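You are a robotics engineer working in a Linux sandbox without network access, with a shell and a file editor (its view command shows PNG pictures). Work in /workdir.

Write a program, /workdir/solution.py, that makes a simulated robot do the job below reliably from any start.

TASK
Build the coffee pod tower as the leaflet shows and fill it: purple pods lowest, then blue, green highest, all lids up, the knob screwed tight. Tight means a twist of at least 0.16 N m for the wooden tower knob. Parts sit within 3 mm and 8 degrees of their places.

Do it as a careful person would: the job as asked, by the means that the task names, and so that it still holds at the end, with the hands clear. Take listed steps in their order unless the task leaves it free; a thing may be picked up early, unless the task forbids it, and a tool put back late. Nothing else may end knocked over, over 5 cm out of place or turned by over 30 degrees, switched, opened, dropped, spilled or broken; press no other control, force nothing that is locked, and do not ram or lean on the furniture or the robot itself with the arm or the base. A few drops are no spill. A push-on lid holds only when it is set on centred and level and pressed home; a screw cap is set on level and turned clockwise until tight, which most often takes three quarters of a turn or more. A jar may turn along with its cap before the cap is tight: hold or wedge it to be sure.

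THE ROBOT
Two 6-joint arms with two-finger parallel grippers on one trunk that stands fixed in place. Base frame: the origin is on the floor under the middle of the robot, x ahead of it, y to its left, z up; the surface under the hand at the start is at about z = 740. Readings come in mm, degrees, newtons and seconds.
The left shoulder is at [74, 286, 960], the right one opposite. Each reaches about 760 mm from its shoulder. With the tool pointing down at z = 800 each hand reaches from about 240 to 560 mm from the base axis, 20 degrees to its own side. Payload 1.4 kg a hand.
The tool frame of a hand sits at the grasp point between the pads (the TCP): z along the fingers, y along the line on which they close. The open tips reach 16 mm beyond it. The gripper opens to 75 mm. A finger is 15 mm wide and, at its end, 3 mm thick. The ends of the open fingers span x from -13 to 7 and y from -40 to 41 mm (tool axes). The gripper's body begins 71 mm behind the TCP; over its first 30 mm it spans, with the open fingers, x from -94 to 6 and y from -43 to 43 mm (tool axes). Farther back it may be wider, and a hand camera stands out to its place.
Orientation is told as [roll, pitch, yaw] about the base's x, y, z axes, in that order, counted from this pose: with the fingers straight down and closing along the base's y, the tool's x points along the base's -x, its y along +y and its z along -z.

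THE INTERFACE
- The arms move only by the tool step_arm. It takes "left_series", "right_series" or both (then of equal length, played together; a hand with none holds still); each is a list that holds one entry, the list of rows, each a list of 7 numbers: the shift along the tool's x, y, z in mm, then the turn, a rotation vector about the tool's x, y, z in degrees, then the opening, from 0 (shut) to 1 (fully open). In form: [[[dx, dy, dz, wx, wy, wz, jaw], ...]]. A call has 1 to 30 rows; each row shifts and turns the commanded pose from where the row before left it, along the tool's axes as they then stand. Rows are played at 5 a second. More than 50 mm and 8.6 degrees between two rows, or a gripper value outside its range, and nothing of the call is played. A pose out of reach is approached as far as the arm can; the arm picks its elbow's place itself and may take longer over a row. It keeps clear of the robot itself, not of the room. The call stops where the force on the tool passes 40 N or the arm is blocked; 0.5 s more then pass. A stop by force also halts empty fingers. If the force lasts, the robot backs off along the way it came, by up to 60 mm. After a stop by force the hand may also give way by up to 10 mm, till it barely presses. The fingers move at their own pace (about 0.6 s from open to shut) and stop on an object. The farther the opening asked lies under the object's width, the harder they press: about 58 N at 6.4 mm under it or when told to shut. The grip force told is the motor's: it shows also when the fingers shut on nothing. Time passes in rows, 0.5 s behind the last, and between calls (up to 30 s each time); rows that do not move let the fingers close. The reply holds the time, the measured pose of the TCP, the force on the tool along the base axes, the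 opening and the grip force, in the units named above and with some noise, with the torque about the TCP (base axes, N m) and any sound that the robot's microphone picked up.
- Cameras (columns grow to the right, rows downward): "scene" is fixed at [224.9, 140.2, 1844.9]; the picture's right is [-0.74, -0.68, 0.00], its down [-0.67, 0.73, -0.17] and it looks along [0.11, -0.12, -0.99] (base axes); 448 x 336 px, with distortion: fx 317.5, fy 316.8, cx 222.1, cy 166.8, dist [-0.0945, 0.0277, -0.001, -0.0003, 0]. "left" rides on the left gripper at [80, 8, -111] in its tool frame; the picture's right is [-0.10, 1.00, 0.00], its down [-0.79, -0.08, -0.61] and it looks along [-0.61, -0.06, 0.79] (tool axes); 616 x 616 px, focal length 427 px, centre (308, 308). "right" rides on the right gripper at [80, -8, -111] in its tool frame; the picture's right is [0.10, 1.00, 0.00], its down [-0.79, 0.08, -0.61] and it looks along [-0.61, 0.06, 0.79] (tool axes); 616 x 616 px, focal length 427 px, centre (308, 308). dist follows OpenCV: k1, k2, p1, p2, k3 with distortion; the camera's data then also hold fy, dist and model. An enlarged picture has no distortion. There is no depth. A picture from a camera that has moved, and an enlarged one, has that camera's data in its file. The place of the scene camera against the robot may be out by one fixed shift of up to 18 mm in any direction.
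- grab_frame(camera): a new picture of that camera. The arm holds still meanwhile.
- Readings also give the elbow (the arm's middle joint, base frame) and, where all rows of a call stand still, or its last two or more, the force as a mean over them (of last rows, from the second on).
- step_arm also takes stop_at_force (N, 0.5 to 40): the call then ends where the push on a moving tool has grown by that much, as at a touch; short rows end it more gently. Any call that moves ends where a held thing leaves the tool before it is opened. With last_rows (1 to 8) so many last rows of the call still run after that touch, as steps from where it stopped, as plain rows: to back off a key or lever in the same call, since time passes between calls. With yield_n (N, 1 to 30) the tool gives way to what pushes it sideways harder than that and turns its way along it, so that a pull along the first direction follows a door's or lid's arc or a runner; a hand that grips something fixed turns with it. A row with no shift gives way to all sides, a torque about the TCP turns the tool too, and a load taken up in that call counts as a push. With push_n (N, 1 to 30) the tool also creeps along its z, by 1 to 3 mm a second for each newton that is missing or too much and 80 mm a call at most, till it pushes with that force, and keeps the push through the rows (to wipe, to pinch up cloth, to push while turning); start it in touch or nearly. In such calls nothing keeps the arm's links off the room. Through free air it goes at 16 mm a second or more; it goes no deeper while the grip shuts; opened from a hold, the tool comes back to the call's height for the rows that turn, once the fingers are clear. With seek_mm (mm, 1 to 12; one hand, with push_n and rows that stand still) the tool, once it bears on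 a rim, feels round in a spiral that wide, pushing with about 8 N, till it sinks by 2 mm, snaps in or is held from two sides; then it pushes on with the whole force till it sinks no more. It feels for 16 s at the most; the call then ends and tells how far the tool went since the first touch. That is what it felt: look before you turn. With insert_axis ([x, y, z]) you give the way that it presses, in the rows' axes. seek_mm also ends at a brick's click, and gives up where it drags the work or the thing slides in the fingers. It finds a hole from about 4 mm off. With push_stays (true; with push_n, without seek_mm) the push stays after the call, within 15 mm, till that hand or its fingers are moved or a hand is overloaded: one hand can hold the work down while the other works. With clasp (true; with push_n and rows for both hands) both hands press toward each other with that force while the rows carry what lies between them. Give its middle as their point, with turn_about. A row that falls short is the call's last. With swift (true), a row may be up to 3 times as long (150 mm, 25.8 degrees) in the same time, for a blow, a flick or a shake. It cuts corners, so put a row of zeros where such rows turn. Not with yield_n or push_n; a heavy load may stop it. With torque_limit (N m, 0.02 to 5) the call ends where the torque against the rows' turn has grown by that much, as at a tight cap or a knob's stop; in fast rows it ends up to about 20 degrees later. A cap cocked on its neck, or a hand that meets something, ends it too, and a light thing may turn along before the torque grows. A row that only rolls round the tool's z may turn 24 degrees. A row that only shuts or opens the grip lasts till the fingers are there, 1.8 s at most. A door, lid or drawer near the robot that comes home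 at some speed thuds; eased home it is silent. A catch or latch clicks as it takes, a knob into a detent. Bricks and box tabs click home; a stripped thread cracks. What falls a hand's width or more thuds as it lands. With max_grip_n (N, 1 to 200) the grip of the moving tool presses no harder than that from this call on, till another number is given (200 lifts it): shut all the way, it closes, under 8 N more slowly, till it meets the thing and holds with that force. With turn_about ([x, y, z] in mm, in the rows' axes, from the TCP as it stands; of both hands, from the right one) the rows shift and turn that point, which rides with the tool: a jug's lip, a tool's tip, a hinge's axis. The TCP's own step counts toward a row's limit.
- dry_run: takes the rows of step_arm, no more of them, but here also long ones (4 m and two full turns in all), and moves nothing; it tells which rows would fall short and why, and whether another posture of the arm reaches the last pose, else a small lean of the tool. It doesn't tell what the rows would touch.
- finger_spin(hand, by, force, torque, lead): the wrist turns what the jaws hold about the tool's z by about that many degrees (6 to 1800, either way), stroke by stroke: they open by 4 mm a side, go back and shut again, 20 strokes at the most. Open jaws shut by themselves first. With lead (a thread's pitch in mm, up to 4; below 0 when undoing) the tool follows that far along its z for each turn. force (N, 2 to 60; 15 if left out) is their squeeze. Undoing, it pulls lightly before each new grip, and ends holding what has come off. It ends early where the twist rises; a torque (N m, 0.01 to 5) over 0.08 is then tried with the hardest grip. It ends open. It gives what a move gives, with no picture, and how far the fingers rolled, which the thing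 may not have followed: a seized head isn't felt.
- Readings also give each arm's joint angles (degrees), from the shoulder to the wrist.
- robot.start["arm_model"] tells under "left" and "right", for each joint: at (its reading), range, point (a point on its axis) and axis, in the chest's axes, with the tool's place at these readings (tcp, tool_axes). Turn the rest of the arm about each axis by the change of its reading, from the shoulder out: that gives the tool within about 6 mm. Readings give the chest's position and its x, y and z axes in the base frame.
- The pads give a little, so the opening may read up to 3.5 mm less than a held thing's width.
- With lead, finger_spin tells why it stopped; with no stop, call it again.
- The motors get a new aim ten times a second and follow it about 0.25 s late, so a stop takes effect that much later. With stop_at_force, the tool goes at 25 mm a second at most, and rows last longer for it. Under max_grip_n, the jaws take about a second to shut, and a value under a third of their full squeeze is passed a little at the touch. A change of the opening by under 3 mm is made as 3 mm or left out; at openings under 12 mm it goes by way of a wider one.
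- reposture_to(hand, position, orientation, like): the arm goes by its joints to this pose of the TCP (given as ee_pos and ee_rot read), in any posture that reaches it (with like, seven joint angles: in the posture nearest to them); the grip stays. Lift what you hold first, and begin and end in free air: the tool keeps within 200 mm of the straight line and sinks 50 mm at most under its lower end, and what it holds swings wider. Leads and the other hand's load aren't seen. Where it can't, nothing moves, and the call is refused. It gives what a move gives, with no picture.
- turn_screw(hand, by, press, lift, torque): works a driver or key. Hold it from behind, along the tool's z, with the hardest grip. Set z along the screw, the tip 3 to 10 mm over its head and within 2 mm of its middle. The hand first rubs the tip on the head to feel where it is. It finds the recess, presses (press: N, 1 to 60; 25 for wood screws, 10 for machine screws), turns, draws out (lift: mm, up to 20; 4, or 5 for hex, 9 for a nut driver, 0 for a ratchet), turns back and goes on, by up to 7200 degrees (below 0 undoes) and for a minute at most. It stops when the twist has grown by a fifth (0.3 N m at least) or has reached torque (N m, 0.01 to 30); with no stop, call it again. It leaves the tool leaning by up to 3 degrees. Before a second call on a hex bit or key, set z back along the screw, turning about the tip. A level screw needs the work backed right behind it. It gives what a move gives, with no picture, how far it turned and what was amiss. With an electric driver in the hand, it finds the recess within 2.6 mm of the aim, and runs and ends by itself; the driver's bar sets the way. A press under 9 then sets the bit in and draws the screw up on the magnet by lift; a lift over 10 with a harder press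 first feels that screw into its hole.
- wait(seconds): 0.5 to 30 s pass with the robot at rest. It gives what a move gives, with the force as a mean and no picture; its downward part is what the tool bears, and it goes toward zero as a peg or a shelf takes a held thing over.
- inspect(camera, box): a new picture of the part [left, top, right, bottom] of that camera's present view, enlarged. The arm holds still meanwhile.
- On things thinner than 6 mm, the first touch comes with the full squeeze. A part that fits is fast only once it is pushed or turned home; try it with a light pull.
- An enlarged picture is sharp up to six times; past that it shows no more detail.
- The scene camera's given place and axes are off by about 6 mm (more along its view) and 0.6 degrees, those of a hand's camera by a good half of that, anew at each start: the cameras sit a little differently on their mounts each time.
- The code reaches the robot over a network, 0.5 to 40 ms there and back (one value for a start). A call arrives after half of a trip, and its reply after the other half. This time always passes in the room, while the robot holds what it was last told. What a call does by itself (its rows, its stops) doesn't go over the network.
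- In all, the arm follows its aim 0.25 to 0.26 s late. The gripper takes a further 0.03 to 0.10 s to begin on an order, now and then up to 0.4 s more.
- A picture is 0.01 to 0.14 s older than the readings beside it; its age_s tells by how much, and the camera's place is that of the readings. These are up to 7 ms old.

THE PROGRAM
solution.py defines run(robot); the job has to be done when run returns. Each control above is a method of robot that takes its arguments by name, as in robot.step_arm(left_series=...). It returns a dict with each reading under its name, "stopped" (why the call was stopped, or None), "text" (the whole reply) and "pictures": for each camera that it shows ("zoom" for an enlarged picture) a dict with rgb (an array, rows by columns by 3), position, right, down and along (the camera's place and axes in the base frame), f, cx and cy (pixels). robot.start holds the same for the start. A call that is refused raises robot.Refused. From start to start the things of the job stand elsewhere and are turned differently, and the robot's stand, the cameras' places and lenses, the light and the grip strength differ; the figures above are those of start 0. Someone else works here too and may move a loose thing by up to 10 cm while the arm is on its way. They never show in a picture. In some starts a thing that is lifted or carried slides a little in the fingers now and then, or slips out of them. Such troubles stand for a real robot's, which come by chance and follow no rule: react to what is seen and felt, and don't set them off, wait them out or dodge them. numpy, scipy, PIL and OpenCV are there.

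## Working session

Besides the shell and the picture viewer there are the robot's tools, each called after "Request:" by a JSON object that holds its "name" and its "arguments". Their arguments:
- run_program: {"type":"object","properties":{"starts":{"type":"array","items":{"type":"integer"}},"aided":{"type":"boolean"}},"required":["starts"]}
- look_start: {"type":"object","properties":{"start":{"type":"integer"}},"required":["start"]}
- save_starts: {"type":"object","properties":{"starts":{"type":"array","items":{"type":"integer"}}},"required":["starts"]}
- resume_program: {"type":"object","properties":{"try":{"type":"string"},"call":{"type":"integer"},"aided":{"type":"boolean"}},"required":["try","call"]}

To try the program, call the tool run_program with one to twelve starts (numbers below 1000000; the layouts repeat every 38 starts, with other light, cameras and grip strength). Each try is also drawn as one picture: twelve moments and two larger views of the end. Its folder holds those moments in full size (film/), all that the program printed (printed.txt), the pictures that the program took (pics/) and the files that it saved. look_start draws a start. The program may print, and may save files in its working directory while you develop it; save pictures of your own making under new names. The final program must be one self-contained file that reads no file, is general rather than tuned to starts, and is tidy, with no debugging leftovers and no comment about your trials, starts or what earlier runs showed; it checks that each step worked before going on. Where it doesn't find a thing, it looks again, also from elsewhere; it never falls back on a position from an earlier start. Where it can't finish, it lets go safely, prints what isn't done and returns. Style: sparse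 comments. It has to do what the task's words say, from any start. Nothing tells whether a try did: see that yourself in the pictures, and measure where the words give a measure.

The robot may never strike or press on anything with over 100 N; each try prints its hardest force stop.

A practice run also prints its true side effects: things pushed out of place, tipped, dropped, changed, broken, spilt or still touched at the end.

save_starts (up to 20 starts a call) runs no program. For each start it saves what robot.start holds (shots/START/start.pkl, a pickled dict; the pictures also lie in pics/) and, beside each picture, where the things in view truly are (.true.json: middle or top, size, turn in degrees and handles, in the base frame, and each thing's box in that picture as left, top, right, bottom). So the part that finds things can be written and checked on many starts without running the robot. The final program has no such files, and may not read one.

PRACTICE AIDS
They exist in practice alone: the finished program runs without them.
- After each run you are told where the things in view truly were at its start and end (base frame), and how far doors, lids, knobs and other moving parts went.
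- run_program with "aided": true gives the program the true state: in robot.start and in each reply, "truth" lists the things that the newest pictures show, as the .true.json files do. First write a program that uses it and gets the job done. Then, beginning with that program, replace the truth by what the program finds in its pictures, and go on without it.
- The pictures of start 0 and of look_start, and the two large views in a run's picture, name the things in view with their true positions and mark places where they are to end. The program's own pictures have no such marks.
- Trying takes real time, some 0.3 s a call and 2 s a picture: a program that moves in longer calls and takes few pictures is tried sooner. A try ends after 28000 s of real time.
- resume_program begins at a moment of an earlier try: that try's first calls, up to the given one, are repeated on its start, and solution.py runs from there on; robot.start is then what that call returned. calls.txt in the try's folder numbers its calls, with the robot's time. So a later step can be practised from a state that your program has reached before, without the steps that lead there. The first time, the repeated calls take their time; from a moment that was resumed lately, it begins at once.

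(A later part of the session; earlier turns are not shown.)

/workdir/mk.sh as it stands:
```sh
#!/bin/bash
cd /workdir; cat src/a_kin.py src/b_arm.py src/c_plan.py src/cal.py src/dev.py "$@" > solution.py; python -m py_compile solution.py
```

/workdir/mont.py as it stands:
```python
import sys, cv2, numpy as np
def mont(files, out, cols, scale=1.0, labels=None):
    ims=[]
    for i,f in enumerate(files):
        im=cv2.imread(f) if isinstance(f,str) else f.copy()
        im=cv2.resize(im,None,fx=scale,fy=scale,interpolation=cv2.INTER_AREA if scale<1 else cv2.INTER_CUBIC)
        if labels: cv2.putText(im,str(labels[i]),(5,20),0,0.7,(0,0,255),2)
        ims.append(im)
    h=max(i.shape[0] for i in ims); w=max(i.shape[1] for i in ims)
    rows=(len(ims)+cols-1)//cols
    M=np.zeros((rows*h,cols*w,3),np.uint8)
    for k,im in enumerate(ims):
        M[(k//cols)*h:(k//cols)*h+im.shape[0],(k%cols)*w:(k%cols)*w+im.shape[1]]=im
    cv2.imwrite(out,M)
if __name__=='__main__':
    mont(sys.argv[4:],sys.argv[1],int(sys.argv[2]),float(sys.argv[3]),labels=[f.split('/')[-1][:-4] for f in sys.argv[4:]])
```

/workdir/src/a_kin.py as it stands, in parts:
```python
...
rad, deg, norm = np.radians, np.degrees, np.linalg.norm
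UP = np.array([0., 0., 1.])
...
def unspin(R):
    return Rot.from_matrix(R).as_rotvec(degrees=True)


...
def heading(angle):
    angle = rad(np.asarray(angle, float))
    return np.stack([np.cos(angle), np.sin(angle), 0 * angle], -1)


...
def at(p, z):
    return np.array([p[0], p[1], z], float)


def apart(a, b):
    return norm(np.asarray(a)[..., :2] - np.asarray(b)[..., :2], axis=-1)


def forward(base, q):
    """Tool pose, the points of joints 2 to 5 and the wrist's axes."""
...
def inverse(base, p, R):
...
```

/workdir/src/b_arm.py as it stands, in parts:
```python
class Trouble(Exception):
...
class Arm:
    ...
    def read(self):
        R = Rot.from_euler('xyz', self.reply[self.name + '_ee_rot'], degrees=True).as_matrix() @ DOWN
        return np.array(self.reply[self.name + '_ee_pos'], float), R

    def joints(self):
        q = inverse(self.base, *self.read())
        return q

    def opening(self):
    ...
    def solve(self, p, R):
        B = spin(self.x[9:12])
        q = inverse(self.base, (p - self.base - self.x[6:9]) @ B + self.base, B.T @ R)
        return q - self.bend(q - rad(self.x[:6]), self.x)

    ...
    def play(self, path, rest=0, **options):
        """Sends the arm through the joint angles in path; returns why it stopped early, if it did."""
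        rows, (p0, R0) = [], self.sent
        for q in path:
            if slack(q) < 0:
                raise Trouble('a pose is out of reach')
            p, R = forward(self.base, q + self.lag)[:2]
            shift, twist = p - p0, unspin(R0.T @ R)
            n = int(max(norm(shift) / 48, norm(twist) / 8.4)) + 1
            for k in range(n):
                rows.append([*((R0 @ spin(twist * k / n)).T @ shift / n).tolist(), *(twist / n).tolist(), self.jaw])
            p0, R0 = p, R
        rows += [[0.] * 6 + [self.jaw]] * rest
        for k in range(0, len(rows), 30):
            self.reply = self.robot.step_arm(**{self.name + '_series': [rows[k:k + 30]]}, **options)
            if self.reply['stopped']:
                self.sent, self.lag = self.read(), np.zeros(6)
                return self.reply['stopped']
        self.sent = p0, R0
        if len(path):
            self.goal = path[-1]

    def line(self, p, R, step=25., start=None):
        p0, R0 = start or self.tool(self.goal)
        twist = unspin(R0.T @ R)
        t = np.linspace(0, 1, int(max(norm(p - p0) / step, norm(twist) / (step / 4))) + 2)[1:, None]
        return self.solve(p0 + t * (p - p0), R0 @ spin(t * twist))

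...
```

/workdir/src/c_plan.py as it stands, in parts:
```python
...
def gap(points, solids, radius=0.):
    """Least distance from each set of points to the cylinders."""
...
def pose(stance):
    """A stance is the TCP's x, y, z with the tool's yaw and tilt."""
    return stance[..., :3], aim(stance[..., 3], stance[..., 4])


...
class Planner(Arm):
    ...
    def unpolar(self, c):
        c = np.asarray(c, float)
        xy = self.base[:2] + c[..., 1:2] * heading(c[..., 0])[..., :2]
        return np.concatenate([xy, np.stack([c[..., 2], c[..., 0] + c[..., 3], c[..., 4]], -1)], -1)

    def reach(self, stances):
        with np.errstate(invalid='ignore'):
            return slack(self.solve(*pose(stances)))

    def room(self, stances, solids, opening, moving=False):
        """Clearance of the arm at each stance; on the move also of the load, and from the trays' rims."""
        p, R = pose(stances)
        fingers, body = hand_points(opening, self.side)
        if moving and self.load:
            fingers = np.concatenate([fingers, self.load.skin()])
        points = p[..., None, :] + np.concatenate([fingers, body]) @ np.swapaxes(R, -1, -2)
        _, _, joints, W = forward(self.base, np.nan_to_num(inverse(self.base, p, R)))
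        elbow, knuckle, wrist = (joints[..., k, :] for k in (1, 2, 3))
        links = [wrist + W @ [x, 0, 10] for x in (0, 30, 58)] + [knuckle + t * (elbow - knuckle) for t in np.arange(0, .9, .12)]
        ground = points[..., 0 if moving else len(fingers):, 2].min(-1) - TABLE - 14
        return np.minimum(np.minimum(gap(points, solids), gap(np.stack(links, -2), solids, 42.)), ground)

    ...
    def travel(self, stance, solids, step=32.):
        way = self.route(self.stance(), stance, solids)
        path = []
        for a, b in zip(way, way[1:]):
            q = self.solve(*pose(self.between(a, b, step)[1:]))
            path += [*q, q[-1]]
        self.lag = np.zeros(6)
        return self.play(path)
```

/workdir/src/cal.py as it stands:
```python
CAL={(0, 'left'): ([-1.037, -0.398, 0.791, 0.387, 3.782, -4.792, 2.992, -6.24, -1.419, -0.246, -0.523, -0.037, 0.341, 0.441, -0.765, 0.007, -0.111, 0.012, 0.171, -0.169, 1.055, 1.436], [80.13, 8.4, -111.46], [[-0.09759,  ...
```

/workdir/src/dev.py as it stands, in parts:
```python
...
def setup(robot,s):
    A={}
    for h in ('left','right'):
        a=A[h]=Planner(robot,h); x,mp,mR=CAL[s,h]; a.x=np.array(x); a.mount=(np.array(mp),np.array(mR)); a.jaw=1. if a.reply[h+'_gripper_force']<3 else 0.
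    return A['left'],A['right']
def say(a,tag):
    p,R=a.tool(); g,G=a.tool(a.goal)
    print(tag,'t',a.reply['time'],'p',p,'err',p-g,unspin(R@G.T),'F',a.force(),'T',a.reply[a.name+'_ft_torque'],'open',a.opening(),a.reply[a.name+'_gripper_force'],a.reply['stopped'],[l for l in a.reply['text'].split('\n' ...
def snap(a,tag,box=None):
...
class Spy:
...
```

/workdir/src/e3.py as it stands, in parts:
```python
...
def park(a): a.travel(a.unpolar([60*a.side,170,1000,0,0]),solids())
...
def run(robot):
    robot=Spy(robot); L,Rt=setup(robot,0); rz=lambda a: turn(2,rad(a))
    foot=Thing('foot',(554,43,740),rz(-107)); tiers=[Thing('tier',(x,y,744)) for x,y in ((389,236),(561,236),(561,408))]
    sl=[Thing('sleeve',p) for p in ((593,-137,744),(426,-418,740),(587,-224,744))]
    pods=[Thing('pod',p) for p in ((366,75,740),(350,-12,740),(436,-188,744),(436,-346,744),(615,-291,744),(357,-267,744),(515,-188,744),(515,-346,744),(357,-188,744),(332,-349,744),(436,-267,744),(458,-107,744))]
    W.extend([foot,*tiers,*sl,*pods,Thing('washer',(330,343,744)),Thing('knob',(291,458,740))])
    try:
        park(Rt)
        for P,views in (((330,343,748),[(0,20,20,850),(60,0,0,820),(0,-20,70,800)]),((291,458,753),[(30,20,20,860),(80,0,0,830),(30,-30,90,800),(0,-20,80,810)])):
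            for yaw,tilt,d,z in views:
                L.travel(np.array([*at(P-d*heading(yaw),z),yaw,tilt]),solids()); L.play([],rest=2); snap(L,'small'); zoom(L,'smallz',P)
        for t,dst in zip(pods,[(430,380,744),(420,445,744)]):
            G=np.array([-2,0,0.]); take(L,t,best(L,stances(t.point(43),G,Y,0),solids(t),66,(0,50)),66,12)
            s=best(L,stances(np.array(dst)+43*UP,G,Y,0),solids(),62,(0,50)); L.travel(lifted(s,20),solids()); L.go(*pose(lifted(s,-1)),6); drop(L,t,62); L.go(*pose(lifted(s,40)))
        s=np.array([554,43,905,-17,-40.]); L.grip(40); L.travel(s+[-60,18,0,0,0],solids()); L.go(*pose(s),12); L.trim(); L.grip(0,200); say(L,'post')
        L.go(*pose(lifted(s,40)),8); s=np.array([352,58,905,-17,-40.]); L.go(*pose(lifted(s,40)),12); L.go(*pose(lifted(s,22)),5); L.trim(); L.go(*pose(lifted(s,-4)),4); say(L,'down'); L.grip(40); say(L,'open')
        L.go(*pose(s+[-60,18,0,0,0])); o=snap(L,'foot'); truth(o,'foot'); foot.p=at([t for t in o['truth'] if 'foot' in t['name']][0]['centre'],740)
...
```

```bash
cd /workdir; sed -n '28,200p' runs/012_start0/spy.txt | grep -v "rows 1 " | cut -c1-330
```

```text
28 grab_frame l rows 0  jaw 0.00 {'camera': 'left'}
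29 inspect l rows 0  jaw 0.00 {'camera': 'left', 'box': [239, 222, 349, 332]}
30 step_arm l rows 2 [0. 0. 0. 0. 0. 0.] jaw 0.88 {} t 31.3 [231.2, 423.0, 808.4] [-5.6, -27.0, 43.1] F [0.9, -0.2, -0.1] open 66.0 0.0 
31 step_arm l rows 17 [-249.1 -360.5   65.     8.4   25.1   37.4] jaw 0.88 {} t 35.2 [558.8, 227.0, 847.4] [-3.3, -6.3, 4.5] F [-4.3, 1.0, 0.0] open 66.0 0.0 
32 step_arm l rows 4 [ 0.1  2.8 41.9  0.  -0.   0. ] jaw 0.88 {} t 36.5 [562.3, 227.1, 803.4] [-3.2, -5.5, 4.6] F [1.5, -0.9, 0.1] open 66.0 0.0 
33 step_arm l rows 4 [128.9 -79.8  21.9   0.8   4.2  21. ] jaw 0.88 {} t 38.0 [432.4, 152.8, 772.7] [-2.2, -2.6, -16.6] F [-1.0, -0.6, 0.2] open 66.0 0.0 
34 step_arm l rows 2 [ 16.4 -37.3  -2.8   0.7   2.    9.5] jaw 0.88 {} t 38.9 [404.5, 123.8, 776.5] [-2.4, -1.1, -25.9] F [2.8, -2.3, -1.2] open 66.0 0.1 
39 step_arm l rows 3 [ 0.   0.8  5.5 -0.  -0.   0. ] jaw 0.88 {} t 43.0 [366.2, 82.9, 786.2] [-3.7, -0.3, -34.0] F [0.8, -0.2, -0.7] open 66.0 0.1 
45 step_arm l rows 2 [0. 0. 0. 0. 0. 0.] jaw 0.00 {'max_grip_n': 12} t 51.5 [359.9, 73.7, 784.5] [-4.0, -0.5, -34.3] F [-0.4, 0.2, -0.1] open 0.0 0.1 
46 step_arm l rows 2 [0. 0. 0. 0. 0. 0.] jaw 0.00 {} t 52.4 [359.9, 73.7, 784.5] [-4.0, -0.5, -34.3] F [0.0, -0.3, 0.5] open 0.0 0.0 
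47 step_arm l rows 5 [ -1.6  -5.1 -35.6   0.    0.   -0. ] jaw 0.00 {} t 53.9 [359.3, 71.8, 814.9] [-4.0, 0.1, -34.4] F [-0.3, 0.3, -0.6] open 0.0 0.0 
48 step_arm l rows 18 [-173.   493.9  -26.8   -2.4  -11.3  -88.3] jaw 0.00 {} t 58.4 [424.8, 508.8, 815.6] [-7.2, -4.9, 54.8] F [0.1, -0.8, 0.4] open 0.0 0.1 
49 step_arm l rows 4 [ 0.   1.4 21.   0.  -0.   0. ] jaw 0.00 {} t 59.7 [428.9, 509.9, 798.3] [-7.2, -5.1, 54.7] F [0.6, 0.3, 1.5] open 0.0 0.0 
50 step_arm l rows 2 [0. 0. 0. 0. 0. 0.] jaw 0.83 {} t 61.0 [428.5, 509.5, 796.5] [-7.1, -4.9, 54.7] F [-0.4, -0.4, 0.6] open 61.7 0.0 
51 step_arm l rows 2 [ -0.1  -2.7 -40.9  -0.    0.   -0. ] jaw 0.83 {} t 62.0 [423.5, 507.1, 832.6] [-6.9, -4.4, 54.7] F [0.6, -0.5, 0.1] open 61.7 0.1 
52 step_arm l rows 2 [0. 0. 0. 0. 0. 0.] jaw 0.88 {} t 63.1 [424.1, 507.0, 834.6] [-7.2, -4.4, 54.8] F [1.7, 0.2, 0.2] open 65.7 0.0 
53 step_arm l rows 15 [  -0.1 -419.2   21.1    0.9    3.9   59.9] jaw 0.88 {} t 65.6 [565.4, 335.0, 848.1] [-4.9, -6.0, 21.4] F [-3.4, -1.2, 0.7] open 65.7 0.0 
54 step_arm l rows 4 [ 0.1  2.8 41.9  0.  -0.   0. ] jaw 0.88 {} t 67.0 [569.3, 335.9, 803.7] [-4.6, -5.5, 21.3] F [2.9, -0.2, -0.3] open 65.7 0.1 
55 step_arm l rows 5 [  87.1 -178.4   22.7    0.1    5.4   35.6] jaw 0.88 {} t 68.5 [507.1, 144.1, 788.3] [-2.1, -3.2, -14.8] F [-6.9, 2.1, 0.3] open 65.7 0.2 
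56 step_arm l rows 3 [ 42.4 -88.9  10.6   0.5   2.9  15.9] jaw 0.88 {} t 69.8 [461.4, 98.7, 785.8] [2.3, -3.7, -25.7] F [7.9, 4.8, 2.5] open 64.7 0.1 
57 step_arm l rows 2 [ 19.6 -62.4   5.4   2.9   2.7   9.8] jaw 0.88 {} t 70.7 [394.6, 55.9, 789.4] [-1.5, 2.3, -37.8] F [0.4, 1.4, 1.8] open 65.7 0.1 
61 step_arm l rows 3 [ 0.5  1.1  5.8 -0.  -0.   0. ] jaw 0.88 {} t 74.1 [357.9, -1.4, 792.2] [-4.4, -1.3, -43.9] F [-1.1, 7.5, 7.8] open 65.3 0.1 ['the left forearm leant on something, up to 6 N']
68 step_arm l rows 2 [0. 0. 0. 0. 0. 0.] jaw 0.00 {'max_grip_n': 12} t 84.2 [331.4, -23.8, 787.9] [-5.9, -0.9, -45.6] F [-4.5, 5.7, 9.3] open 44.6 13.5 ['the left forearm leant on something, up to 10 N']
69 step_arm l rows 2 [0. 0. 0. 0. 0. 0.] jaw 0.00 {} t 85.2 [331.4, -23.8, 787.9] [-5.9, -0.9, -45.6] F [-4.6, 7.1, 8.1] open 44.6 13.7 ['the left forearm leant on something, up to 8 N']
70 step_arm l rows 5 [ -5.6  -8.1 -36.7   0.    0.   -0. ] jaw 0.00 {} t 87.2 [323.5, -18.8, 797.9] [-5.4, 2.7, -45.2] F [-1.8, 5.9, 1.4] open 37.6 15.3 ['the left forearm leant on something, up to 8 N']
71 step_arm l rows 30 [-203.4  671.5 -107.    -2.2  -19.2 -162.1] jaw 0.00 {} t 94.0 [314.9, 522.8, 823.9] [-7.9, 2.9, 115.6] F [0.7, 0.7, -1.1] open 0.0 14.3 ['the left forearm leant on something, up to 7 N']
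72 step_arm l rows 9 [-145.7   40.1   12.9    0.8   -0.9  -35. ] jaw 0.00 {} t 96.4 [186.7, 603.0, 795.9] [-6.2, 6.2, 150.5] F [-0.8, -1.0, 0.2] open 0.0 14.8 
73 step_arm l rows 4 [-1.2  0.8 21.   0.  -0.   0. ] jaw 0.00 {} t 97.7 [187.7, 607.2, 776.9] [-6.6, 6.3, 150.6] F [0.7, -0.4, 1.2] open 0.0 15.2 
74 step_arm l rows 2 [0. 0. 0. 0. 0. 0.] jaw 0.83 {} t 99.5 [188.1, 605.6, 775.4] [-6.4, 6.5, 150.6] F [-0.4, 0.3, 0.8] open 61.7 0.0 
75 step_arm l rows 2 [  2.2  -1.7 -40.9  -0.    0.   -0. ] jaw 0.83 {} t 100.4 [183.3, 601.5, 812.0] [-5.9, 6.6, 150.7] F [-0.4, 0.0, -3.2] open 61.7 0.1 
76 step_arm l rows 2 [0. 0. 0. 0. 0. 0.] jaw 0.53 {} t 102.3 [183.0, 601.9, 813.8] [-6.1, 6.7, 150.5] F [-0.3, -0.1, -0.7] open 40.6 0.0 
77 step_arm l rows 16 [ 164.  -357.8  -82.8   34.9  -34.6   91.8] jaw 0.53 {} t 106.1 [555.5, 500.2, 925.2] [-13.4, -44.1, 59.6] F [-1.9, 0.0, -1.2] open 40.6 0.0 
78 step_arm l rows 6 [-48.3  -1.   40.1   0.   -0.2   0. ] jaw 0.53 {} t 107.9 [597.6, 547.3, 933.8] [-13.6, -44.4, 59.8] F [-3.6, -2.1, -1.6] open 40.6 0.1 
79 step_arm l rows 6 [  82.1 -254.9  -19.    22.     5.8   28.2] jaw 0.53 {} t 109.6 [692.1, 291.9, 925.2] [-7.4, -44.0, 19.8] F [-9.3, 1.1, -1.9] open 40.6 0.1 
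80 step_arm l rows 4 [  80.5 -120.4  -24.4   10.5    3.5   12.1] jaw 0.53 {} t 110.9 [628.1, 158.1, 889.5] [-5.9, -40.9, 2.2] F [6.7, -2.0, -0.3] open 40.6 0.1 
81 step_arm l rows 2 [ 22.2 -58.7 -14.7   4.9   1.1   5.1] jaw 0.53 {} t 111.9 [600.3, 101.7, 890.7] [-6.5, -40.6, -4.7] F [4.7, -1.1, 0.3] open 40.6 0.0 
85 step_arm l rows 2 [0. 0. 0. 0. 0. 0.] jaw 0.00 {'max_grip_n': 200} t 115.5 [561.0, 54.0, 899.9] [-7.6, -39.7, -9.4] F [1.3, -0.2, -0.2] open 0.0 37.0 
86 step_arm l rows 6 [-26.2  -6.1 -25.4  -0.    0.   -0. ] jaw 0.00 {} t 117.3 [565.4, 50.2, 938.5] [-7.8, -40.1, -9.3] F [-0.1, 0.0, 0.7] open 0.0 37.1 
87 step_arm l rows 17 [213.  -17.2 -60.4  -1.4   2.6   0.2] jaw 0.00 {} t 121.2 [361.5, 73.9, 851.1] [-5.8, -37.4, -10.1] F [-0.7, 1.3, 0.2] open 0.0 36.1 
88 step_arm l rows 4 [10.8  3.3  9.8  0.  -0.  -0. ] jaw 0.00 {} t 122.6 [359.8, 74.7, 841.1] [-6.2, -37.9, -10.0] F [0.2, 0.1, 0.7] open 0.0 37.1 
95 step_arm l rows 7 [ 8.9  1.4 21.1  0.  -0.  -0. ] jaw 0.00 {} t 129.0 [355.2, 52.1, 911.4] [-8.5, -39.2, -8.8] F [-0.9, -0.6, 0.1] open 0.0 36.5 
96 step_arm l rows 2 [0. 0. 0. 0. 0. 0.] jaw 0.53 {} t 130.1 [354.4, 52.6, 910.7] [-8.4, -39.0, -8.9] F [-0.6, 0.5, -0.9] open 39.9 0.0 
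97 step_arm l rows 3 [ 56.5  10.5 -10.5  -0.7   0.9   0. ] jaw 0.53 {} t 131.2 [307.9, 73.9, 878.8] [-6.8, -37.9, -9.7] F [1.1, 0.1, -0.8] open 39.9 0.0 
98 grab_frame l rows 0  jaw 0.00 {'camera': 'left'}
```

```bash
cd /workdir; sed -n '1,27p' runs/012_start0/spy.txt | grep step_arm | cut -c1-400
```

```text
1 step_arm r rows 11 [ 130.3 -260.8  -31.1    1.9    1.1   57.2] jaw 1.00 {} t 2.9 [141.8, -448.5, 1001.3] [-1.4, -0.5, -57.3] F [-1.6, 1.1, -1.0] open 74.9 0.0 
2 step_arm l rows 13 [-71.8 293.8 102.1   2.6  20.1  -7.2] jaw 1.00 {} t 6.0 [310.1, 339.9, 852.0] [-1.8, 19.3, 6.6] F [0.3, 0.2, 1.1] open 74.9 0.1 
3 step_arm l rows 2 [0. 0. 0. 0. 0. 0.] jaw 1.00 {} t 7.0 [310.2, 339.9, 852.0] [-1.8, 19.3, 6.6] F [0.4, -0.2, 0.4] open 74.9 0.1 
6 step_arm l rows 15 [-28.   -9.8  22.1  12.2 -19.8 -57.4] jaw 1.00 {} t 10.7 [334.9, 342.7, 822.8] [-2.6, 2.9, 65.7] F [1.0, 1.0, 0.1] open 74.9 0.0 
7 step_arm l rows 2 [0. 0. 0. 0. 0. 0.] jaw 1.00 {} t 11.7 [334.8, 342.6, 822.8] [-2.5, 2.9, 65.7] F [0.4, 0.5, -1.5] open 74.9 0.1 
10 step_arm l rows 15 [ 57.7  40.9   8.2  11.9 -19.2  60.1] jaw 1.00 {} t 15.4 [263.0, 340.2, 801.8] [-5.1, -20.7, 6.2] F [-0.2, 0.5, -0.6] open 74.9 0.1 
11 step_arm l rows 2 [0. 0. 0. 0. 0. 0.] jaw 1.00 {} t 16.3 [263.0, 340.2, 801.8] [-5.1, -20.7, 6.2] F [0.2, -0.3, 1.0] open 74.9 0.1 
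14 step_arm l rows 8 [-51.   94.2 -61.6  -3.7  39.1 -32. ] jaw 1.00 {} t 18.7 [277.1, 446.6, 862.3] [-1.6, 19.5, 36.2] F [0.0, -0.9, -0.4] open 74.9 0.0 
15 step_arm l rows 2 [0. 0. 0. 0. 0. 0.] jaw 1.00 {} t 19.6 [277.2, 446.6, 862.3] [-1.6, 19.5, 36.2] F [-0.7, -1.5, 0.5] open 74.9 0.1 
18 step_arm l rows 13 [-28.2  -8.5  22.6  10.5 -19.9 -47.6] jaw 1.00 {} t 22.9 [298.1, 462.3, 833.7] [-2.6, 2.3, 85.8] F [0.5, 0.8, 0.2] open 74.9 0.1 
19 step_arm l rows 2 [0. 0. 0. 0. 0. 0.] jaw 1.00 {} t 23.9 [298.2, 462.3, 833.8] [-2.7, 2.3, 85.8] F [0.9, 1.0, -0.4] open 74.9 0.0 
22 step_arm l rows 15 [ 78.9  46.4   6.3  15.2 -29.1  49.8] jaw 1.00 {} t 27.2 [230.1, 422.2, 808.4] [-5.2, -26.4, 43.1] F [0.8, 0.0, -0.1] open 74.9 0.1 
23 step_arm l rows 2 [0. 0. 0. 0. 0. 0.] jaw 1.00 {} t 28.1 [230.1, 422.2, 808.4] [-5.2, -26.4, 43.1] F [0.6, 0.6, -0.2] open 74.9 0.0 
26 step_arm l rows 6 [-17.3  42.5  -4.8  11.4  10.5  26.2] jaw 1.00 {} t 29.1 [230.1, 422.2, 808.3] [-5.2, -26.4, 43.1] F [0.6, 0.0, -0.2] open 74.9 0.1 
27 step_arm l rows 2 [0. 0. 0. 0. 0. 0.] jaw 1.00 {} t 30.0 [230.0, 422.2, 808.3] [-5.2, -26.4, 43.1] F [-0.6, 0.0, 0.8] open 74.9 0.0 
```

```bash
cd /workdir; python - <<'E'
s=open('/workdir/src/dev.py').read()
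s=s.replace("'left','right','chest'","'left_','right_','left joints allow','right joints allow','chest'")
open('/workdir/src/dev.py','w').write(s)
E
cat > src/e4.py <<'E'
def run(robot):
    robot=Spy(robot); L,Rt=setup(robot,0)
    s=np.array([211,458,810,0,-20.]); print(deg(L.solve(*pose(s))),deg(L.joints()))
    L.travel(s,[]); print(L.reply['text']); print(L.reply.keys())
    L.sent=L.read(); L.goal=L.joints()
    def dry(a,s):
        p0,R0=a.sent; p,R=forward(a.base,a.solve(*pose(s)))[:2]
        return robot.dry_run(**{a.name+'_series':[[[*(R0.T@(p-p0)).tolist(),*unspin(R0.T@R).tolist(),1.]]]})
    L.travel(L.unpolar([10,330,880,0,-10]),[]); print(L.reply['text'][:100])
    print({k:v for k,v in dry(L,L.unpolar([10,330,890,0,-10])).items()})
    for z in (790,880,1000):
      for tilt in (15,0,-20,-40):
        out=[]
        for psi in (0,-40,90):
            last=None
            for r in range(330,90,-20):
                s=L.unpolar([10,r,z,psi,tilt])
                if L.reach(s)<1: 
                    if last: last=f'{r}lim'; break
                    continue
                t=dry(L,s)['text']; last='ok'
                if 'short' in t: last=f'{r}:'+t[t.find('(row'):][:50]; break
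            out.append(last)
        print(z,tilt,out)
E
./mk.sh src/e4.py
```

```text
(no output)
```

Request:
{"name": "resume_program", "arguments": {"try": "runs/012_start0", "call": 25}}

```text
start 0: the program ran to its end; ended at 41 s after 330 calls; force stops 0; side effects: none; picture: runs/013_start0/film.png
truly, at the start (base frame, mm): pod tower foot middle [554.0, 43.0, 851.0], turned -107.0 degrees; black tier middle [561.0, 408.0, 755.0], turned -90.0 degrees; purple pod middle [350.0, -12.0, 762.0], turned -76.0 degrees; purple pod middle [436.0, -188.0, 766.0], turned -20.0 degrees; purple pod middle [436.0, -346.0, 766.0], turned 50.0 degrees; purple pod middle [615.0, -291.0, 766.0], turned 49.0 degrees; chrome sleeve middle [593.0, -137.0, 764.0], turned -90.0 degrees; black tier middle [561.0, 236.0, 755.0], turned -90.0 degrees; blue pod middle [357.0, -267.0, 766.0], turned -65.0 degrees; blue pod middle [366.0, 75.0, 762.0], turned 19.0 degrees; blue pod middle [515.0, -188.0, 766.0], turned 75.0 degrees; blue pod middle [515.0, -346.0, 766.0], turned 145.0 degrees; chrome sleeve middle [426.0, -418.0, 760.0], turned -28.0 degrees; black tier middle [389.0, 236.0, 755.0], turned -90.0 degrees; green pod middle [357.0, -188.0, 766.0], turned -40.0 degrees; green pod middle [332.0, -349.0, 766.0], turned -147.0 degrees
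truly, at the end (base frame, mm): pod tower foot middle [554.0, 43.0, 851.0], turned -107.0 degrees; black tier middle [561.0, 408.0, 755.0], turned -90.0 degrees; purple pod middle [350.0, -12.0, 762.0], turned -76.0 degrees; purple pod middle [436.0, -188.0, 766.0], turned -20.0 degrees; purple pod middle [436.0, -346.0, 766.0], turned 50.0 degrees; purple pod middle [615.0, -291.0, 766.0], turned 49.0 degrees; chrome sleeve middle [593.0, -137.0, 764.0], turned -90.0 degrees; black tier middle [561.0, 236.0, 755.0], turned -90.0 degrees; blue pod middle [357.0, -267.0, 766.0], turned -65.0 degrees; blue pod middle [366.0, 75.0, 762.0], turned 19.0 degrees; blue pod middle [515.0, -188.0, 766.0], turned 75.0 degrees; blue pod middle [515.0, -346.0, 766.0], turned 145.0 degrees; chrome sleeve middle [426.0, -418.0, 760.0], turned -28.0 degrees; black tier middle [389.0, 236.0, 755.0], turned -90.0 degrees; green pod middle [357.0, -188.0, 766.0], turned -40.0 degrees; green pod middle [332.0, -349.0, 766.0], turned -147.0 degrees
: [-1.3, -0.5, -57.4]
right_force: [-0.2, -1.0, 0.0]
right_ft_torque: [-0.04, 0.01, 0.0]
right_opening: 74.9
right_gripper_force: 0.1
right_joint angles: [-59.4, -13.2, 0.0, 111.3, 81.3, 91.3, -2.0]
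right_elbow: [39.9, -265.1, 1217.0]
left joints allow a turn about the tool's z of: [0.0, 0.0]
chest position: [-0.0, 0.1, 960.0]
chest axes: [[1.0, 0.0, 0.0], [0.0, 1.0, 0.0], [0.0, 0.0, 1.0]]
dict_keys(['stopped', 'text', 'time', 'left_ee_pos', 'left_ee_rot', 'left_force', 'left_ft_torque', 'left_opening', 'left_gripper_force', 'left_joint angles', 'left_elbow', 'left hand out of reach, approached as far as the arm can', 'right_ee_pos', 'right_ee_rot', 'right_force', 'right_ft_torque', 'right_opening', 'right_gripper_force', 'right_joint angles', 'right_elbow', "left joints allow a turn about the tool's z of", 'chest position', 'chest axes', 'pictures'])
time: 31.2
left_ee_pos: [384.8, 354.3, 882.5]
left_ee_rot: [-4.4, -10.7, 15.8]
left_force: [-1.2, -0
{'stopped': None, 'text': 'every row is in reach', 'every row is in reach': '', 'pictures': {}}
790 15 ["110:(row 1: the arm would meet the robot's body; short", "130:(row 1: the arm would meet the robot's body; short", "170:(row 1: the arm would meet the robot's body; short"]
790 0 ["130:(row 1: the arm would meet the robot's body; short", "130:(row 1: the arm would meet the robot's body; short", "170:(row 1: the arm would meet the robot's body; short"]
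790 -20 ["170:(row 1: the arm would meet the robot's body; short", "210:(row 1: the arm would meet the robot's body; short", "170:(row 1: the arm would meet the robot's body; short"]
790 -40 ["250:(row 1: the arm would meet the robot's body; short", "230:(row 1: the arm would meet the robot's body; short", '210lim']
880 15 ["110:(row 1: the arm would meet the robot's body; short", 'ok', "110:(row 1: the arm would meet the robot's body; short"]
880 0 ["150:(row 1: the arm would meet the robot's body; short", 'ok', "110:(row 1: the arm would meet the robot's body; short"]
880 -20 ["190:(row 1: the arm would meet the robot's body; short", "110:(row 1: the arm would meet the robot's body; short", "130:(row 1: the arm would meet the robot's body; short"]
880 -40 ["210:(row 1: the arm would meet the robot's body; short", "110:(row 1: the arm would meet the robot's body; short", '210lim']
1000 15 [None, None, '150lim']
1000 0 ['ok', '110lim', '130lim']
1000 -20 ['ok', 'ok', '150lim']
1000 -40 ["150:(row 1: the arm would meet the robot's body; short", '110lim', None]
```

```bash
cd /workdir; python - <<'E'
s=open('/workdir/src/b_arm.py').read()
s=s.replace("""            if self.reply['stopped']:
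                self.sent, self.lag = self.read(), np.zeros(6)
                return self.reply['stopped']
""","""            why = self.reply['stopped'] or ('out of reach' in self.reply['text'] and 'out of reach')
            if why:
                self.restart()
                return why
""")
s=s.replace("""    def line(""","""    def restart(self):
        self.sent, self.goal, self.lag = self.read(), self.joints(), np.zeros(6)

    def anchor(self):
        \"\"\"Gives the arm its present pose outright, so that the commanded pose is known again.\"\"\"
        self.restart()
        told = {key: self.reply[f'{self.name}_{key}'] for key in ('ee_pos', 'ee_rot', 'joint angles')}
        self.reply = self.robot.reposture_to(hand=self.name, position=told['ee_pos'], orientation=told['ee_rot'], like=told['joint angles'])

    def line(""")
s=s.replace("""        q = inverse(self.base, *self.read())
        return q
""","""        return inverse(self.base, *self.read())
""")
open('/workdir/src/b_arm.py','w').write(s)
s=open('/workdir/src/c_plan.py').read()
s=s.replace("""        return np.minimum(np.minimum(gap(points, solids), gap(np.stack(links, -2), solids, 42.)), ground)""","""        column = [(*self.base[:2], 80, self.base[2] + 30)]
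        return np.min([gap(points, list(solids) + column), gap(np.stack(links, -2), solids, 42.), ground], 0)""")
s=s.replace("""        return self.play(path)
""","""        why = self.play(path)
        if why:
            raise Trouble(why)
""")
open('/workdir/src/c_plan.py','w').write(s)
s=open('/workdir/src/e3.py').read()
s=s.replace("""[(30,20,20,860),(80,0,0,830),(30,-30,90,800),(0,-20,80,810)]""","""[(110,-15,40,790),(60,-20,30,800)]""").replace("(((330,343,748),[(0,20,20,850),(60,0,0,820),(0,-20,70,800)]),((291,458,753)","(((330,343,748),[(60,0,0,820)]),((291,458,753)")
s=s.replace("        park(Rt)\n        for P","        L.anchor(); Rt.anchor(); park(Rt)\n        for P").replace("(110,-15,40,790)","(70,-25,20,790)")
open('/workdir/src/e3.py','w').write(s)
E
./mk.sh src/e3.py
```

```text
(no output)
```

Request:
{"name": "run_program", "arguments": {"starts": [0], "aided": true}}

```text
start 0: the program ran to its end; ended at 329 s after 264 calls; force stops 0; side effects: none; picture: runs/014_start0/film.png
truly, at the start (base frame, mm): pod tower foot middle [554.0, 43.0, 851.0], turned -107.0 degrees; black tier middle [561.0, 408.0, 755.0], turned -90.0 degrees; purple pod middle [350.0, -12.0, 762.0], turned -76.0 degrees; purple pod middle [436.0, -188.0, 766.0], turned -20.0 degrees; purple pod middle [436.0, -346.0, 766.0], turned 50.0 degrees; purple pod middle [615.0, -291.0, 766.0], turned 49.0 degrees; chrome sleeve middle [593.0, -137.0, 764.0], turned -90.0 degrees; black tier middle [561.0, 236.0, 755.0], turned -90.0 degrees; blue pod middle [357.0, -267.0, 766.0], turned -65.0 degrees; blue pod middle [366.0, 75.0, 762.0], turned 19.0 degrees; blue pod middle [515.0, -188.0, 766.0], turned 75.0 degrees; blue pod middle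 [515.0, -346.0, 766.0], turned 145.0 degrees; chrome sleeve middle [426.0, -418.0, 760.0], turned -28.0 degrees; black tier middle [389.0, 236.0, 755.0], turned -90.0 degrees; green pod middle [357.0, -188.0, 766.0], turned -40.0 degrees; green pod middle [332.0, -349.0, 766.0], turned -147.0 degrees
truly, at the end (base frame, mm): pod tower foot middle [355.0, 56.0, 851.0], turned -107.0 degrees; black tier middle [355.0, 56.0, 891.0], turned -107.0 degrees; purple pod middle [423.0, 446.0, 766.0], turned 33.0 degrees; purple pod middle [436.0, -188.0, 766.0], turned -20.0 degrees; purple pod middle [436.0, -346.0, 766.0], turned 50.0 degrees; purple pod middle [615.0, -291.0, 766.0], turned 49.0 degrees; black tier middle [356.0, 55.0, 829.0], turned 163.0 degrees; blue pod middle [357.0, -267.0, 766.0], turned -65.0 degrees; blue pod middle [432.0, 380.0, 766.0], turned 68.0 degrees; blue pod middle [515.0, -188.0, 766.0], turned 75.0 degrees; blue pod middle [515.0, -346.0, 766.0], turned 145.0 degrees; black tier middle [356.0, 56.0, 767.0], turned -106.0 degrees; green pod middle [357.0, -188.0, 766.0], turned -40.0 degrees; green pod middle [332.0, -349.0, 766.0], turned -147.0 degrees; green pod middle [436.0, -267.0, 766.0], turned 100.0 degrees; green pod middle [458.0, -107.0, 766.0], turned 30.0 degrees
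 0.2  0.1 -0.8] [-0.1 -0.2  0.3] F [-0.1  0.6  0.2] T [0.0, 0.1, -0.04] open 44.2 57.8 None []
best [330.6 101.8 900.8 -62.  -40. ] 60.0 41.36819580119911
over t 281.7 p [330.8 102.4 988.7] err [ 0.2  0.5 -0. ] [-0.1 -0.1  0.1] F [-0.6 -0.9 -0.9] T [0.03, 0.01, 0.03] open 44.2 58.2 None []
z940 t 283.0 p [331.  101.6 964.5] err [ 0.4 -0.3  3.8] [-0.3 -0.4  0. ] F [ 0.5  0.2 -0.4] T [0.06, 0.07, 0.01] open 44.2 58.0 None []
z915 t 284.4 p [331.  100.9 939.5] err [ 0.4 -0.9  3.7] [-0.3 -0.5  0. ] F [ 1.   0.5 -0.2] T [0.09, 0.08, 0.02] open 44.2 57.4 None []
z879 t 285.9 p [330.8 101.4 903.5] err [ 0.2 -0.5  3.8] [-0.3 -0.4  0. ] F [ 0.3  0.6 -0.4] T [0.03, 0.03, -0.04] open 44.2 57.5 None []
open t 287.1 p [332.4 100.1 904.3] err [ 1.8 -1.7  4.5] [-0.5 -0.8  0.1] F [-0.4 -0.1 -0.9] T [0.04, 0.01, 0.0] open 56.4 0.1 None []
     {'name': 'black tier', 'centre': [355.0, 56.0, 891.0], 'size': [148.0, 148.0, 22.0], 'yaw': -107.0, 'tilt': 0, 'foot_top_z': [880.0, 902.0]}
     {'name': 'black tier', 'centre': [356.0, 55.0, 829.0], 'size': [148.0, 148.0, 22.0], 'yaw': 163.0, 'tilt': 0, 'foot_top_z': [818.0, 840.0]}
     {'name': 'black tier', 'centre': [356.0, 56.0, 767.0], 'size': [148.0, 148.0, 22.0], 'yaw': -106.0, 'tilt': 0, 'foot_top_z': [756.0, 778.0]}
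best [ 585.  -224.3  780.5   10.   -30. ] 17.734683990478516 61.86305206508672
at sleeve t 305.3 p [ 584.8 -224.2  780.3] err [-0.1  0.1 -0.1] [0.  0.3 0.1] F [-1.2 -0.4 -0.1] T [0.01, 0.02, -0.01] open 36.3 0.0 None []
grip t 308.4 p [ 586.2 -223.6  780.7] err [1.2 0.7 0.3] [ 0.1 -0.  -0. ] F [0.5 0.2 1.5] T [0.01, 0.03, -0.01] open 19.1 16.2 None []
best [353.7  54.5 938.5  50.  -30. ] 60.0 32.82351639866068
over t 317.3 p [ 353.6   54.3 1004.4] err [-0.1 -0.1  0.9] [-0.2 -0.1 -0.1] F [-1.  -1.3 -1.4] T [-0.03, -0.01, 0.02] open 19.1 15.5 None []
z945 t 318.8 p [353.1  54.8 981. ] err [-0.6  0.4 -0.5] [-0.3  0.1 -0. ] F [3.4 3.6 0.9] T [-0.1, 0.03, -0.04] open 19.1 16.7 None []
z920 t 320.3 p [354.6  55.5 959. ] err [0.9 1.1 2.5] [ 0.2 -0.5 -0.1] F [ 0.9  0.9 -0.3] T [0.02, 0.02, 0.03] open 19.1 15.7 None []
z901 t 321.6 p [354.3  55.8 942.7] err [0.6 1.4 5.2] [ 0.4 -0.7 -0.1] F [0.7 1.1 0.5] T [-0.06, 0.08, 0.02] open 19.1 16.0 None []
open t 322.8 p [354.4  55.5 942.1] err [0.7 1.1 4.6] [ 0.4 -0.7 -0.1] F [0.6 0.3 0.4] T [-0.04, 0.04, 0.02] open 36.3 0.1 None []
     {'name': 'chrome sleeve', 'centre': [355.0, 56.0, 798.0], 'size': [20.0, 20.0, 40.0], 'yaw': -56.0, 'tilt': 0, 'foot_top_z': [778.0, 818.0]}
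```

```bash
cd /workdir; grep -v "^ *{'name'" runs/014_start0/printed.txt | sed "s/T \[[^]]*\]//; s/None \[\]//" | cut -c1-150 | sed -n '9,36p'; grep "\['" runs/014_start0/spy.txt | cut -c1-300 | head; head -2 runs/014_start0/spy.txt | cut -c1-330; cd runs/014_start0; ls *.png | tr '\n' ' '; python ../../mont.py ../../view/m.png 4 0.6 0[46]_*.png 08*png 1[0-2]_*.png 2[12]_*.png
```

```text
best [419.  443.3 787.   60.    0. ] 16.07815170288086 32.29783018333387
open t 62.4 p [420.8 443.7 787.4] err [1.8 0.4 1.3] [-0.  -0.2 -0.1] F [-0.9  0.8  0.8]  open 62.0 0.0 
post t 75.4 p [554.8  44.4 904.2] err [ 0.8  1.4 -0.8] [ 0.1 -0.  -0.1] F [-1.6  0.4  0.3]  open 9.9 57.8 
down t 88.8 p [349.9  58.8 909.5] err [-2.1  0.8  8.5] [ 0.3  0.5 -0.4] F [-3.4  1.6 -8.1]  open 9.9 57.9 
open t 89.9 p [382.1  33.6 956.4] err [ 30.1 -24.4  55.4] [-8.  -9.2  0.6] F [-0.2 -0.3 -1. ]  open 39.9 0.0 
best [352.3 272.7 764.8 315.  -40. ] 24.217722644369587 24.38120424650057
at tier t 106.5 p [350.2 272.6 763.4] err [-2.  -0.1 -1.4] [-0.1  0.6  0.4] F [-0.8  0.2  0.3]  open 55.8 0.1 
grip t 108.6 p [350.7 272.2 763.7] err [-1.5 -0.5 -1.1] [-0.1  0.5  0.2] F [-0.9  0.   0.2]  open 44.2 57.8 
best [330.6 101.8 776.8 -62.  -40. ] 36.21772264436959 28.728877537745362
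over t 119.9 p [330.2 101.7 987.2] err [-0.4 -0.1 -1.5] [0.  0.1 0.1] F [ 0.7  0.6 -1.2]  open 44.2 57.6 
z940 t 121.2 p [330.2 100.5 965.1] err [-0.4 -1.4  4.4] [-0.3 -0.3  0.1] F [-0.9  0.2 -0.5]  open 44.2 57.7 
z915 t 122.6 p [330.6 101.4 949. ] err [ 0.  -0.4 13.3] [-0.9 -0.7  0.2] F [-3.8  4.3  4.9]  open 44.2 57.9 
open t 123.7 p [335.8  97.8 945.4] err [ 5.2 -4.   9.7] [-1.1 -1.4 -0. ] F [ 1.1 -0.6  1. ]  open 56.4 0.0 None ['heard: thud']
best [ 591.1 -137.7  780.5   20.   -30. ] 30.03076171875 56.719034528007846
at sleeve t 144.8 p [ 591.1 -138.8  779.2] err [ 0.1 -1.1 -1.2] [ 0.  -0.  -0.1] F [ 4.2  2.4 -0.9]  open 36.0 0.1 
grip t 147.9 p [ 590.3 -138.4  777.3] err [-0.7 -0.7 -3.1] [0.  0.1 0. ] F [ 1.4 -0.6  0.4]  open 19.1 15.6 
best [353.7  54.5 814.5  50.  -30. ] 60.0 32.82351639866068
over t 159.2 p [ 352.2   55.3 1004.2] err [-1.5  0.9  0.7] [0.2 0.2 0.4] F [-3.2 -4.3 -2.8]  open 19.1 16.2 
z945 t 160.6 p [354.4  55.2 982.7] err [0.7 0.8 1.2] [0.2 0.3 0.2] F [2.7 3.7 1.4]  open 19.1 15.8 
z920 t 162.2 p [355.8  56.3 965.4] err [2.1 1.8 8.9] [ 1.  -0.8  0.2] F [0.5 0.7 1.2]  open 19.1 15.3 
z866 t 165.2 p [361.9  63.6 914.2] err [ 8.2  9.2 11.7] [ 2.3 -1.9  0.2] F [ 0.5 -0.1  0.6]  open 17.5 13.9 
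open t 166.4 p [359.7  60.4 911.4] err [6.1 6.  8.9] [ 1.8 -1.2  0.1] F [-0.2 -0.5  0.4]  open 36.6 0.1 None ['heard: thud']
best [524.3 199.3 764.8 405.  -40. ] 10.314515113830566 54.9510168467064
at tier t 188.6 p [524.6 199.5 763.9] err [ 0.3  0.2 -0.8] [-0.2  0.1 -0.1] F [ 0.8 -1.5  0.4]  open 56.4 0.1 
grip t 191.1 p [523.8 200.6 763.8] err [-0.5  1.3 -0.9] [ 0.1 -0.1  0.1] F [-0.6 -1.6  0.4]  open 44.6 57.9 
best [330.6 101.8 838.8 -62.  -40. ] 60.0 33.2149878033222
over t 202.6 p [330.3 101.7 988.3] err [-0.3 -0.2 -0.4] [-0.   0.  -0.2] F [-1.1  0.6 -1.2]  open 44.6 58.1 
z940 t 204.0 p [331.2 101.5 965.8] err [ 0.7 -0.4  5. ] [-0.3 -0.1  0.3] F [-0.1 -0.1  0.5]  open 44.6 57.6 
102 step_arm l rows 2 [0. 0. 0. 0. 0. 0.] jaw 0.75 {} t 123.7 [330.9, 96.2, 950.3] [-6.5, -43.7, -55.4] F [1.1, -0.6, 1.0] open 56.4 0.0 ['heard: thud']
136 step_arm r rows 2 [0. 0. 0. 0. 0. 0.] jaw 0.48 {} t 166.4 [361.9, 65.4, 915.4] [-0.9, -33.3, 52.8] F [-0.2, -0.5, 0.4] open 36.6 0.1 ['heard: thud']
1 reposture_to l rows 0  jaw 0.00 {'hand': 'left', 'position': [269.5, 52.0, 967.3], 'orientation': [-0.1, -0.6, -0.1], 'like': [44.5, 17.7, 0.0, 86.7, 75.0, 90.4, 44.5]} t 0.8 [269.5, 52.0, 967.3] [-0.1, -0.6, -0.1] F [-0.5, 0.7, -0.5] open 74.9 0.2 
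2 reposture_to r rows 0  jaw 0.00 {'hand': 'right', 'position': [350.7, -273.8, 967.1], 'orientation': [0.4, -0.3, 0.0], 'like': [4.3, 13.7, 0.0, 92.1, 73.9, 89.6, 4.3]} t 1.6 [350.7, -273.9, 967.1] [0.4, -0.3, 0.0] F [0.0, 0.3, -0.4] open 74.9 0.1 
01_small.png 02_smallz.png 03_small.png 04_smallz.png 05_small.png 06_smallz.png 07_foot.png 08_tier.png 09_tieron.png 10_sleeve.png 11_sleeveover.png 12_sleeveon.png 13_tier.png 14_tieron.png 15_sleeve.png 16_sleeveover.png 17_sleeveon.png 18_tier.png 19_tieron.png 20_sleeve.png 21_sleeveover.png 22_sleeveon.png film.png 
```

View /workdir/view/m.png

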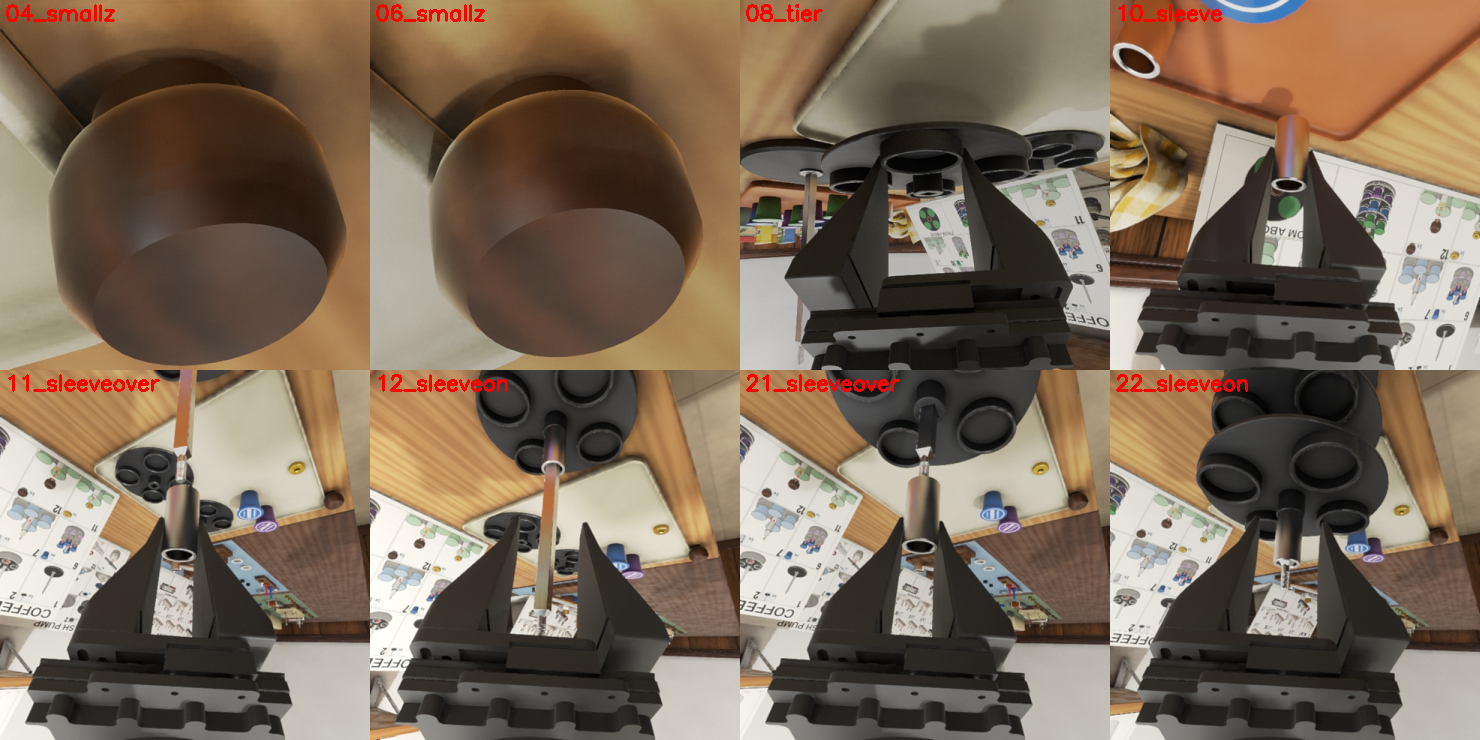

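```bash
cd /workdir; cat > t.py <<'E'
import pickle,sys
exec(open('src/a_kin.py').read())
np.set_printoptions(precision=2,suppress=True,linewidth=200)
A=pickle.load(open('runs/011_start0/log.pkl','rb')); B=pickle.load(open('runs/014_start0/log.pkl','rb')); C=pickle.load(open('runs/010_start0/log.pkl','rb'))
def pr(l,P):
    p,R=l['eye']; pic=l['pic']; Q=(P-p)@R; return Q[...,:2]/Q[...,2:]*pic['f']+[pic['cx']-.5,pic['cy']-.5]
def ray(l,uv):
    p,R=l['eye']; pic=l['pic']; uv=np.array(uv,float); return p,np.c_[(uv-[pic['cx'],pic['cy']])/pic['f'],np.ones(len(uv))]@R.T
def circle(obs,x0):
    def res(x):
        out=[]
        for i,(l,uv) in enumerate(obs):
            p,d=ray(l,uv); P=p+d*(x[2]-p[2])/d[:,2:]; o=x[4+2*i:6+2*i]; out+=[*(apart(P,x[:2]+o)-x[3])*10,*o]
        return out
    r=least_squares(res,np.r_[x0,np.zeros(2*len(obs))]); print(r.x,np.abs(r.fun).max()); return r.x
m=lambda pts,x,y: (np.array(pts)-[x,y])/.6
k=circle([(A[7],m([(1227,213),(1400,213),(1313,127),(1313,299)],1110,0)),(A[9],m([(87,615),(296,615),(195,518),(190,714)],0,370)),(B[3],m([(94,320),(328,268),(235,223),(185,365)],0,0)),(B[5],m([(468,300),(685,270),(590,208),(560,357)],370,0))],[291,458,768,12])
w=circle([(A[1],m([(118,199),(267,199),(193,127),(193,272)],0,0)),(A[3],m([(451,202),(636,202),(543,117),(543,288)],370,0)),(A[5],m([(849,200),(1008,197),(928,157),(928,245)],740,0))],[330,343,752,13])
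def draw(l,c,prof):
    im=l['pic']['rgb'][...,::-1].copy()
    for r,h in prof:
        for uv in pr(l,np.array(c)+r*heading(np.arange(0,360,4.))+h*UP): cv2.circle(im,tuple(np.int32(uv)),1,(0,255,0),-1)
    return im
from mont import mont
kp=[(9,0),(9,7),(13,8),(15,16),(15,20),(12.3,28)]
ims=[draw(l,at(k[:2]+k[4+2*i:6+2*i],k[2]-28),kp) for i,l in ((0,A[7]),(2,B[3]))]+[draw(A[5],at(w[:2]+w[8:10],w[2]-8),[(13,0),(13,7.4),(12.4,8),(4.6,8),(3.4,6.8)])]
ims+=[draw(C[i],(349,59,740),[(2,222),(3,221),(3,200),(5,192),(7.07,192)]) for i in (1,5,7)]
mont(ims,'view/m.png',3,.8)
E
python t.py
```

```text
[286.81 453.94 776.8   13.61   1.98   5.94   3.23   2.81  -2.49  -5.72  -2.73  -3.04] 10.1961252357464
[333.16 343.62 748.16  12.6   -0.67   0.07  -0.23   0.61   0.9   -0.67] 3.338057752581065
```

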